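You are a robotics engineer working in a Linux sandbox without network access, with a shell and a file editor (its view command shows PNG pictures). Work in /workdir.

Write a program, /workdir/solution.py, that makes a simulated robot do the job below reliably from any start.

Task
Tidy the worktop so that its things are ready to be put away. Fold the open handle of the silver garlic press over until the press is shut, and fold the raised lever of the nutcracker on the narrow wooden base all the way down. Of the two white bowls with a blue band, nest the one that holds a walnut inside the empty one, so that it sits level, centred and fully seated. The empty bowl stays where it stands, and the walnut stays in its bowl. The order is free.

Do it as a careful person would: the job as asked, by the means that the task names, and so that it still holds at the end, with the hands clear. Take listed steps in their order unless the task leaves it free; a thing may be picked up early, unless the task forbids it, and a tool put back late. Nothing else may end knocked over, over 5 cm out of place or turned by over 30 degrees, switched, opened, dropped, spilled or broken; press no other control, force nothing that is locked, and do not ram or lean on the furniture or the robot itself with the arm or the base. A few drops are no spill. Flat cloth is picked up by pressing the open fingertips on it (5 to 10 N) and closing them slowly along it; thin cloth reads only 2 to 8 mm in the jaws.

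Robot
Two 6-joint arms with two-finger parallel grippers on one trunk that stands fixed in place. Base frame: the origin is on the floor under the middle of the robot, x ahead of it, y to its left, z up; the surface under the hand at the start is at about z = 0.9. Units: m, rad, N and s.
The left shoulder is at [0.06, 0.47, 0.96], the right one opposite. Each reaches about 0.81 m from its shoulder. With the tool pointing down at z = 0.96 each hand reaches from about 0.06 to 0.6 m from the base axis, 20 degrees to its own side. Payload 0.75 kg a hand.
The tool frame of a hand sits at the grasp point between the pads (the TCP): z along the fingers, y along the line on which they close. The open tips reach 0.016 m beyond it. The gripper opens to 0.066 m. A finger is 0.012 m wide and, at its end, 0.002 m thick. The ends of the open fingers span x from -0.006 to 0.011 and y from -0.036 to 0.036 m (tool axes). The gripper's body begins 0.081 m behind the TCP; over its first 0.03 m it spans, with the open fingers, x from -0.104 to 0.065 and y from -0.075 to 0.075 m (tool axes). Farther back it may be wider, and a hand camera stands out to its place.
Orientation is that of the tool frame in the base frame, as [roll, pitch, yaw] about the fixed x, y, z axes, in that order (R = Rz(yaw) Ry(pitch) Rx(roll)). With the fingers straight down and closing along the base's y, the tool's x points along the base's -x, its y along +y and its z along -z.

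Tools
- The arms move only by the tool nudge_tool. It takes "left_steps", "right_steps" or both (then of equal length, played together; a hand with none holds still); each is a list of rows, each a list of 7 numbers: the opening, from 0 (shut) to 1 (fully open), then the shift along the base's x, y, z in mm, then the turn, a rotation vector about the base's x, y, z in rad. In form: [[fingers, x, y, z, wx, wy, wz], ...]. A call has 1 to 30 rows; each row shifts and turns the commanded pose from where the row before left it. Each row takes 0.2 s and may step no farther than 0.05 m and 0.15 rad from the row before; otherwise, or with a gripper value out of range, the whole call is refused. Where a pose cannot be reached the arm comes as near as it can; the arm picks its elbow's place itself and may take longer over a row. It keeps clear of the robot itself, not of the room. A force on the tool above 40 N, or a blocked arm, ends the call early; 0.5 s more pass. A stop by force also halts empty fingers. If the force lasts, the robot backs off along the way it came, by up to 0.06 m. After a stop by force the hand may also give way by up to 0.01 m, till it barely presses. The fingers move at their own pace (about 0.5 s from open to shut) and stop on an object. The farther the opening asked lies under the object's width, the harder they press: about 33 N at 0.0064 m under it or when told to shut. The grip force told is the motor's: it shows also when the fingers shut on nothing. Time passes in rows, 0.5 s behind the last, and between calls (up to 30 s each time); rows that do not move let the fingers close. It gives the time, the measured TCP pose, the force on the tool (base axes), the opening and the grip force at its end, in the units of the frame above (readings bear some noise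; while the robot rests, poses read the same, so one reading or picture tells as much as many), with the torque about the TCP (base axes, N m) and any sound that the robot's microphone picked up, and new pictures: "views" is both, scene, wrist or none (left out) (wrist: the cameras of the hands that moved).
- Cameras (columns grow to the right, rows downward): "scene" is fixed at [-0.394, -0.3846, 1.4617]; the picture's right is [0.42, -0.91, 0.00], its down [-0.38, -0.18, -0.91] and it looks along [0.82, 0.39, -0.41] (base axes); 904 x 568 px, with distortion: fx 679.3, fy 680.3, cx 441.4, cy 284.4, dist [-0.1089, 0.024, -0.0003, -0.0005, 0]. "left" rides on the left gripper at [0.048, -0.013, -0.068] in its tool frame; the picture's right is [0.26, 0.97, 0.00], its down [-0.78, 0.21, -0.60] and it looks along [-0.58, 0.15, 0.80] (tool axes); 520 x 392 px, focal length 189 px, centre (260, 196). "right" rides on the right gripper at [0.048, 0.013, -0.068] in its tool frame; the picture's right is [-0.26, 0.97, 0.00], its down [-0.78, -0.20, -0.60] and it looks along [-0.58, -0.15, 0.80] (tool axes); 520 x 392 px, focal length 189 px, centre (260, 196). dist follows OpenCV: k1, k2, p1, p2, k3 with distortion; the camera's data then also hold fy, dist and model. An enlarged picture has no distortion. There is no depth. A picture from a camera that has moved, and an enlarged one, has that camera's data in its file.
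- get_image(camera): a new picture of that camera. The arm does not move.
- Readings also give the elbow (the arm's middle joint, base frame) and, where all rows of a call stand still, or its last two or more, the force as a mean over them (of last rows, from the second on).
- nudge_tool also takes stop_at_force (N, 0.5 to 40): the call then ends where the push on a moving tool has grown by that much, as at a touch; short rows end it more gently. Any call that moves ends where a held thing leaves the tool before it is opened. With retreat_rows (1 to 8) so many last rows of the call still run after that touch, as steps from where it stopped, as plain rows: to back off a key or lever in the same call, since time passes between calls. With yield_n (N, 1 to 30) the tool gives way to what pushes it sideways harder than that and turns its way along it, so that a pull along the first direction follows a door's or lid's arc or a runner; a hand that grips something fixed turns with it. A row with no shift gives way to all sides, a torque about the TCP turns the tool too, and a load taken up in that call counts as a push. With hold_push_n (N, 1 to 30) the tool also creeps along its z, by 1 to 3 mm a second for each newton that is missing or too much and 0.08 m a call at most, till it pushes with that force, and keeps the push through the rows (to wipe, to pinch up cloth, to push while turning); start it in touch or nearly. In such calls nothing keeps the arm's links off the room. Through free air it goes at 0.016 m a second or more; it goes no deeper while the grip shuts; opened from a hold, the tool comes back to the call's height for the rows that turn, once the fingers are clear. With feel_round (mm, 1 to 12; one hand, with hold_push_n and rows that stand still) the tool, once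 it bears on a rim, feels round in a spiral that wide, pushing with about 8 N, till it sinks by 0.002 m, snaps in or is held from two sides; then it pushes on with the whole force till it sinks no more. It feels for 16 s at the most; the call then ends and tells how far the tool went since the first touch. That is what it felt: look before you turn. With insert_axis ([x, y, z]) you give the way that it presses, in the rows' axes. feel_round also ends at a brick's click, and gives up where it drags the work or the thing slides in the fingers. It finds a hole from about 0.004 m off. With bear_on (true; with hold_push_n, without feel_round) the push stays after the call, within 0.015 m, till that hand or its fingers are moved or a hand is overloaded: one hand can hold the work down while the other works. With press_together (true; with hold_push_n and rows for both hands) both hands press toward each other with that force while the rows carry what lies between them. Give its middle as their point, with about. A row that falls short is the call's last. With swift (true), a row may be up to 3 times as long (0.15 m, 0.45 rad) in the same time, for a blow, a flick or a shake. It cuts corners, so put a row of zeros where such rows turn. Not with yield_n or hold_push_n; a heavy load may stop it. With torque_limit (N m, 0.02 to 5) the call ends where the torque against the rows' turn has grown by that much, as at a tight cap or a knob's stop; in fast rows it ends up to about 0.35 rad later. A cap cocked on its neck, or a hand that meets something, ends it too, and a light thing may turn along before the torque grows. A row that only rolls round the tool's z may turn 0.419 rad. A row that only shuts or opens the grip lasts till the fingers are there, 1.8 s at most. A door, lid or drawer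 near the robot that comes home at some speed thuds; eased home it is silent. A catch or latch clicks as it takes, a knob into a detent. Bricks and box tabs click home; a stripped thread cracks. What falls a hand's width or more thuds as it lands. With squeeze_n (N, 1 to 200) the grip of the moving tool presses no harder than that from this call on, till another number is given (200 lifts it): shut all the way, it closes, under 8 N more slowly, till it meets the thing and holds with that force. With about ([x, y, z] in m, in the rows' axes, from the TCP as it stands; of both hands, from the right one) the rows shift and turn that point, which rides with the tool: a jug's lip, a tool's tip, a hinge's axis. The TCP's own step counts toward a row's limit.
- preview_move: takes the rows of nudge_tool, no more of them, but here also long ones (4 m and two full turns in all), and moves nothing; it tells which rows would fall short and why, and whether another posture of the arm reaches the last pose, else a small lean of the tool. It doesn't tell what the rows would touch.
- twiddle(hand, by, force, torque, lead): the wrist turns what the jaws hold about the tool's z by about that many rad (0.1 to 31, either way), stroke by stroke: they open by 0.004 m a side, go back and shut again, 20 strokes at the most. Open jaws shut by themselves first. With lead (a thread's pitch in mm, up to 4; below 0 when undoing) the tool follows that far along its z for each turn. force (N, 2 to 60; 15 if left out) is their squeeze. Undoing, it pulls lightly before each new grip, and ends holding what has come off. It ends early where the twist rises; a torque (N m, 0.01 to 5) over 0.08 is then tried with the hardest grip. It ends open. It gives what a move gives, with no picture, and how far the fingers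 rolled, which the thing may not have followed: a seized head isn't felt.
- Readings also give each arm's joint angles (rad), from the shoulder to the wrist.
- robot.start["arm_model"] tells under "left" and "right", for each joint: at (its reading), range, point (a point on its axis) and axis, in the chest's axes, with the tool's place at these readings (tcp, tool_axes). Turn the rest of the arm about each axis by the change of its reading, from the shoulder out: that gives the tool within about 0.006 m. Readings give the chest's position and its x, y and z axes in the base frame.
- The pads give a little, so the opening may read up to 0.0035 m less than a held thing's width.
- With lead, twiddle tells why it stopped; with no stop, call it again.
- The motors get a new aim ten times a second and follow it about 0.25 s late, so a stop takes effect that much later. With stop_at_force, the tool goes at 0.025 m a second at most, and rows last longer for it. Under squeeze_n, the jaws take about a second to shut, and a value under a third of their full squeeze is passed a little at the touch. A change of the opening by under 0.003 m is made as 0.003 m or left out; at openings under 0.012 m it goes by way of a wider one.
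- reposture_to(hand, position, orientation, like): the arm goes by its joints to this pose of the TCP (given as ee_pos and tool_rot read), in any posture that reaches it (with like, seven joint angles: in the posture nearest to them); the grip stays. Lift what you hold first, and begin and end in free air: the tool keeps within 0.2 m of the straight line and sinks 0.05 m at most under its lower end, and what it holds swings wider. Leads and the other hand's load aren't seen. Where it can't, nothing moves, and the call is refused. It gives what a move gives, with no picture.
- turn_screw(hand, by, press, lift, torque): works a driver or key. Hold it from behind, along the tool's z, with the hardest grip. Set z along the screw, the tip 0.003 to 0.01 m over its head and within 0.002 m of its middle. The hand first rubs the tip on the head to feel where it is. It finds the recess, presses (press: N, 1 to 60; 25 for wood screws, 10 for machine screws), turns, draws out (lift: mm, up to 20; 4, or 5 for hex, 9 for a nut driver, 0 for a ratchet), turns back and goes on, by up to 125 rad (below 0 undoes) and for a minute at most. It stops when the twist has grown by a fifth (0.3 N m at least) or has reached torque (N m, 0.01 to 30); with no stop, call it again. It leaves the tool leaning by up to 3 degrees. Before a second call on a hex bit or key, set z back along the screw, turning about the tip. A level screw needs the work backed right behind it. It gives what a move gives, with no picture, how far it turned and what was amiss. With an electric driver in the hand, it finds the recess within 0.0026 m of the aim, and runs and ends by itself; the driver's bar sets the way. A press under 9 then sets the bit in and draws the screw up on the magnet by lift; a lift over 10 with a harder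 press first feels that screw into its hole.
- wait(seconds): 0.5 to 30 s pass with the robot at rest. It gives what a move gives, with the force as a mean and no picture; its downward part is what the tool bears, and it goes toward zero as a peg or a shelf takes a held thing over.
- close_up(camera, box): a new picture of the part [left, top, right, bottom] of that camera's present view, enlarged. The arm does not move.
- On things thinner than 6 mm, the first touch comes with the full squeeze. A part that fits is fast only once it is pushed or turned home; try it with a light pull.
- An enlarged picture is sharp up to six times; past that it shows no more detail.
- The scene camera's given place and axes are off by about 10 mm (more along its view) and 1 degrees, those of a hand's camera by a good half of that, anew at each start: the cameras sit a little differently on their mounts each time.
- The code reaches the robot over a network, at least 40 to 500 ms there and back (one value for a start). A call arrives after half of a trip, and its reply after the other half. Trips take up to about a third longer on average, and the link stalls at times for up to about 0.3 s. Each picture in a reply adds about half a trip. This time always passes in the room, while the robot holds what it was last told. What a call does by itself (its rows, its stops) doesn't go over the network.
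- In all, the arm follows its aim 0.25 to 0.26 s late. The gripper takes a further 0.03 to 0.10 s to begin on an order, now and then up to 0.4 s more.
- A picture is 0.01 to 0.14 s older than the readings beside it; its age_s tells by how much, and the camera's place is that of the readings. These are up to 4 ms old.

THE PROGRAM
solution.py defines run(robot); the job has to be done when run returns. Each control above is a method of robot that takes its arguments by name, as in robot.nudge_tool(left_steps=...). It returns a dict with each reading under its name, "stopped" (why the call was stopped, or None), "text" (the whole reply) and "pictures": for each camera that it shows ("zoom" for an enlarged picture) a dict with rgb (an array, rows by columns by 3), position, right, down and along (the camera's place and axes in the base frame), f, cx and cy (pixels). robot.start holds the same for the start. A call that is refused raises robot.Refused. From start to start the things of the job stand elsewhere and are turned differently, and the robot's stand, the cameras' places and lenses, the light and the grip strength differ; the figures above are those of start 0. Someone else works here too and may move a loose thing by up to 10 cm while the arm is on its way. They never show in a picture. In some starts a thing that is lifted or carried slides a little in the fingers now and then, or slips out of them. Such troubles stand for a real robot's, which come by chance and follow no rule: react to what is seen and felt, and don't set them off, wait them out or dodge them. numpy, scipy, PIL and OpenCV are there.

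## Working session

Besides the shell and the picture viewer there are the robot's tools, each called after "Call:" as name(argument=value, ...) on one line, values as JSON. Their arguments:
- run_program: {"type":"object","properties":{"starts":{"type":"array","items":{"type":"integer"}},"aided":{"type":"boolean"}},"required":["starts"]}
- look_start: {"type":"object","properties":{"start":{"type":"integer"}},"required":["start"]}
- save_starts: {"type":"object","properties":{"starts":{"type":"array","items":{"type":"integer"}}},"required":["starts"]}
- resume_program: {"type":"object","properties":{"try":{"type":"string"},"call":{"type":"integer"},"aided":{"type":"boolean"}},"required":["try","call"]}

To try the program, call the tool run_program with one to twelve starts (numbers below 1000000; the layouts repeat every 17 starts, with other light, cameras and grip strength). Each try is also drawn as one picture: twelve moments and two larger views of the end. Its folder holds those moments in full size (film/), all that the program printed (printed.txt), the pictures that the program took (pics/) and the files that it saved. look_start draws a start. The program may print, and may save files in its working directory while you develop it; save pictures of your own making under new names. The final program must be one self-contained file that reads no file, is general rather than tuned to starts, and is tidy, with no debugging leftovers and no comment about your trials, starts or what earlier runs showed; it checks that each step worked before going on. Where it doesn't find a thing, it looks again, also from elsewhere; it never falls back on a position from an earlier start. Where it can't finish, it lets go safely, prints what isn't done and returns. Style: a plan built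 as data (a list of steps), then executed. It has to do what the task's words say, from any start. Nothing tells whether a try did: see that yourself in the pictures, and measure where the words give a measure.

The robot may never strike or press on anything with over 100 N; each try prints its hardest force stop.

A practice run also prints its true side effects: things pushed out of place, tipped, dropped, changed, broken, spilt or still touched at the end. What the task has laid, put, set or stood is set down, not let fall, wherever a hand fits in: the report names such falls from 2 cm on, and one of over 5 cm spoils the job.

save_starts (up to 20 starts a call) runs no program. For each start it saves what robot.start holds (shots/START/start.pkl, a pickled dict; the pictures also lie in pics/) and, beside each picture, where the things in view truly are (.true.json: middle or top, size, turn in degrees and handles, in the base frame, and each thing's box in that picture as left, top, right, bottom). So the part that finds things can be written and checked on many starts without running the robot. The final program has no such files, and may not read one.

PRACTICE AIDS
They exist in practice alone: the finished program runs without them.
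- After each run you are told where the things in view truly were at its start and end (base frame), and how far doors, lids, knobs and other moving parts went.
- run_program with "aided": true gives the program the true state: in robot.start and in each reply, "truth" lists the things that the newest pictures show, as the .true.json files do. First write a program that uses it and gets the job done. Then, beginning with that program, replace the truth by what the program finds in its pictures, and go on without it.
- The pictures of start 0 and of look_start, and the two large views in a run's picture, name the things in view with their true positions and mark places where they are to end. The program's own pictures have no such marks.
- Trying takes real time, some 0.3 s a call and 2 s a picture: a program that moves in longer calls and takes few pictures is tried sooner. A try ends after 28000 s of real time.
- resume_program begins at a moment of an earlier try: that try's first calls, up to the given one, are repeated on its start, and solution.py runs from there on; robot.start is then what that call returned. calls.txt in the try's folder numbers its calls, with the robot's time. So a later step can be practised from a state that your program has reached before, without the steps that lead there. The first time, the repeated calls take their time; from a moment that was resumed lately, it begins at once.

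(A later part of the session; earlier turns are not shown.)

View /tmp/last_v3.png

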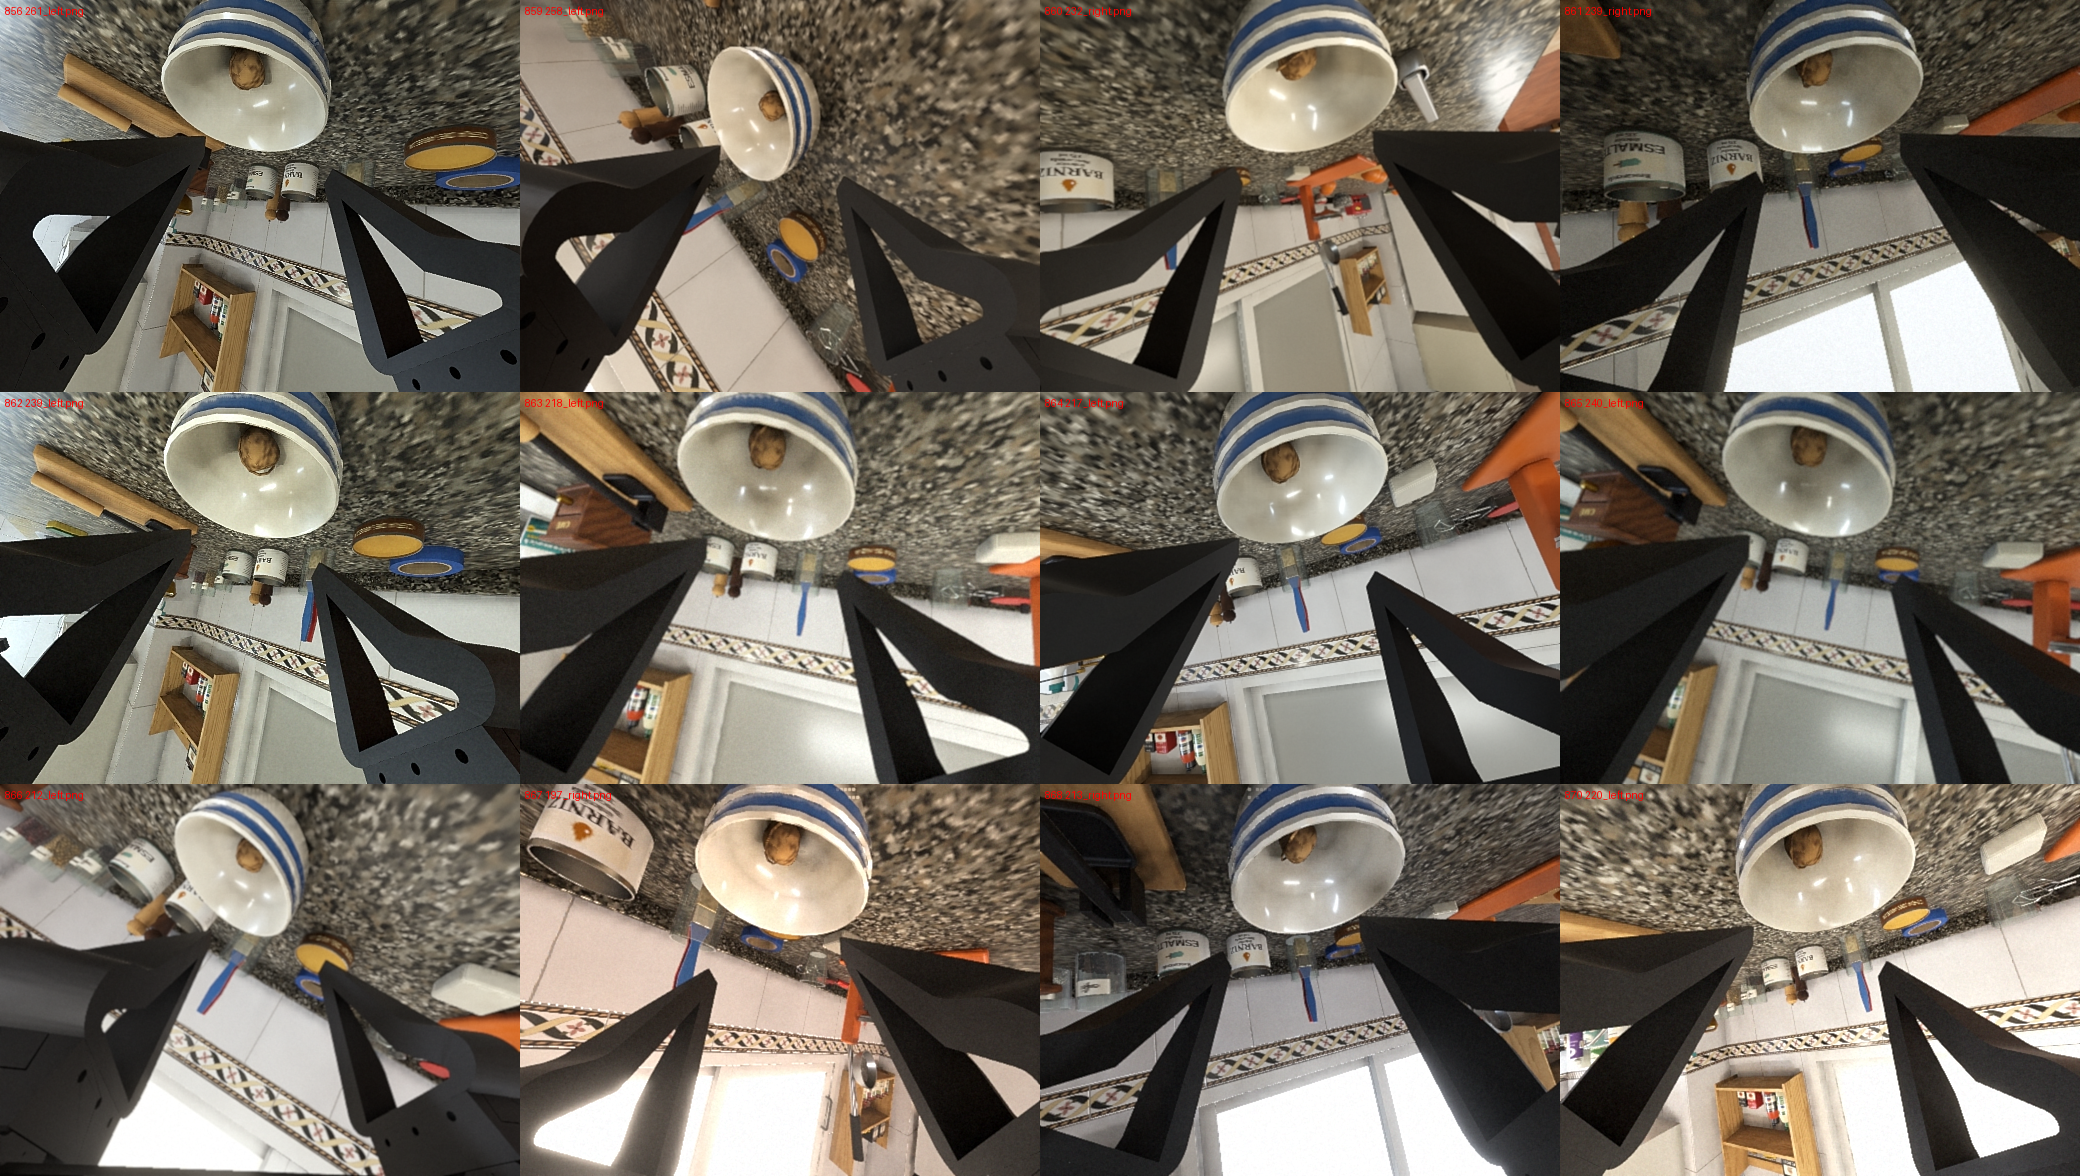

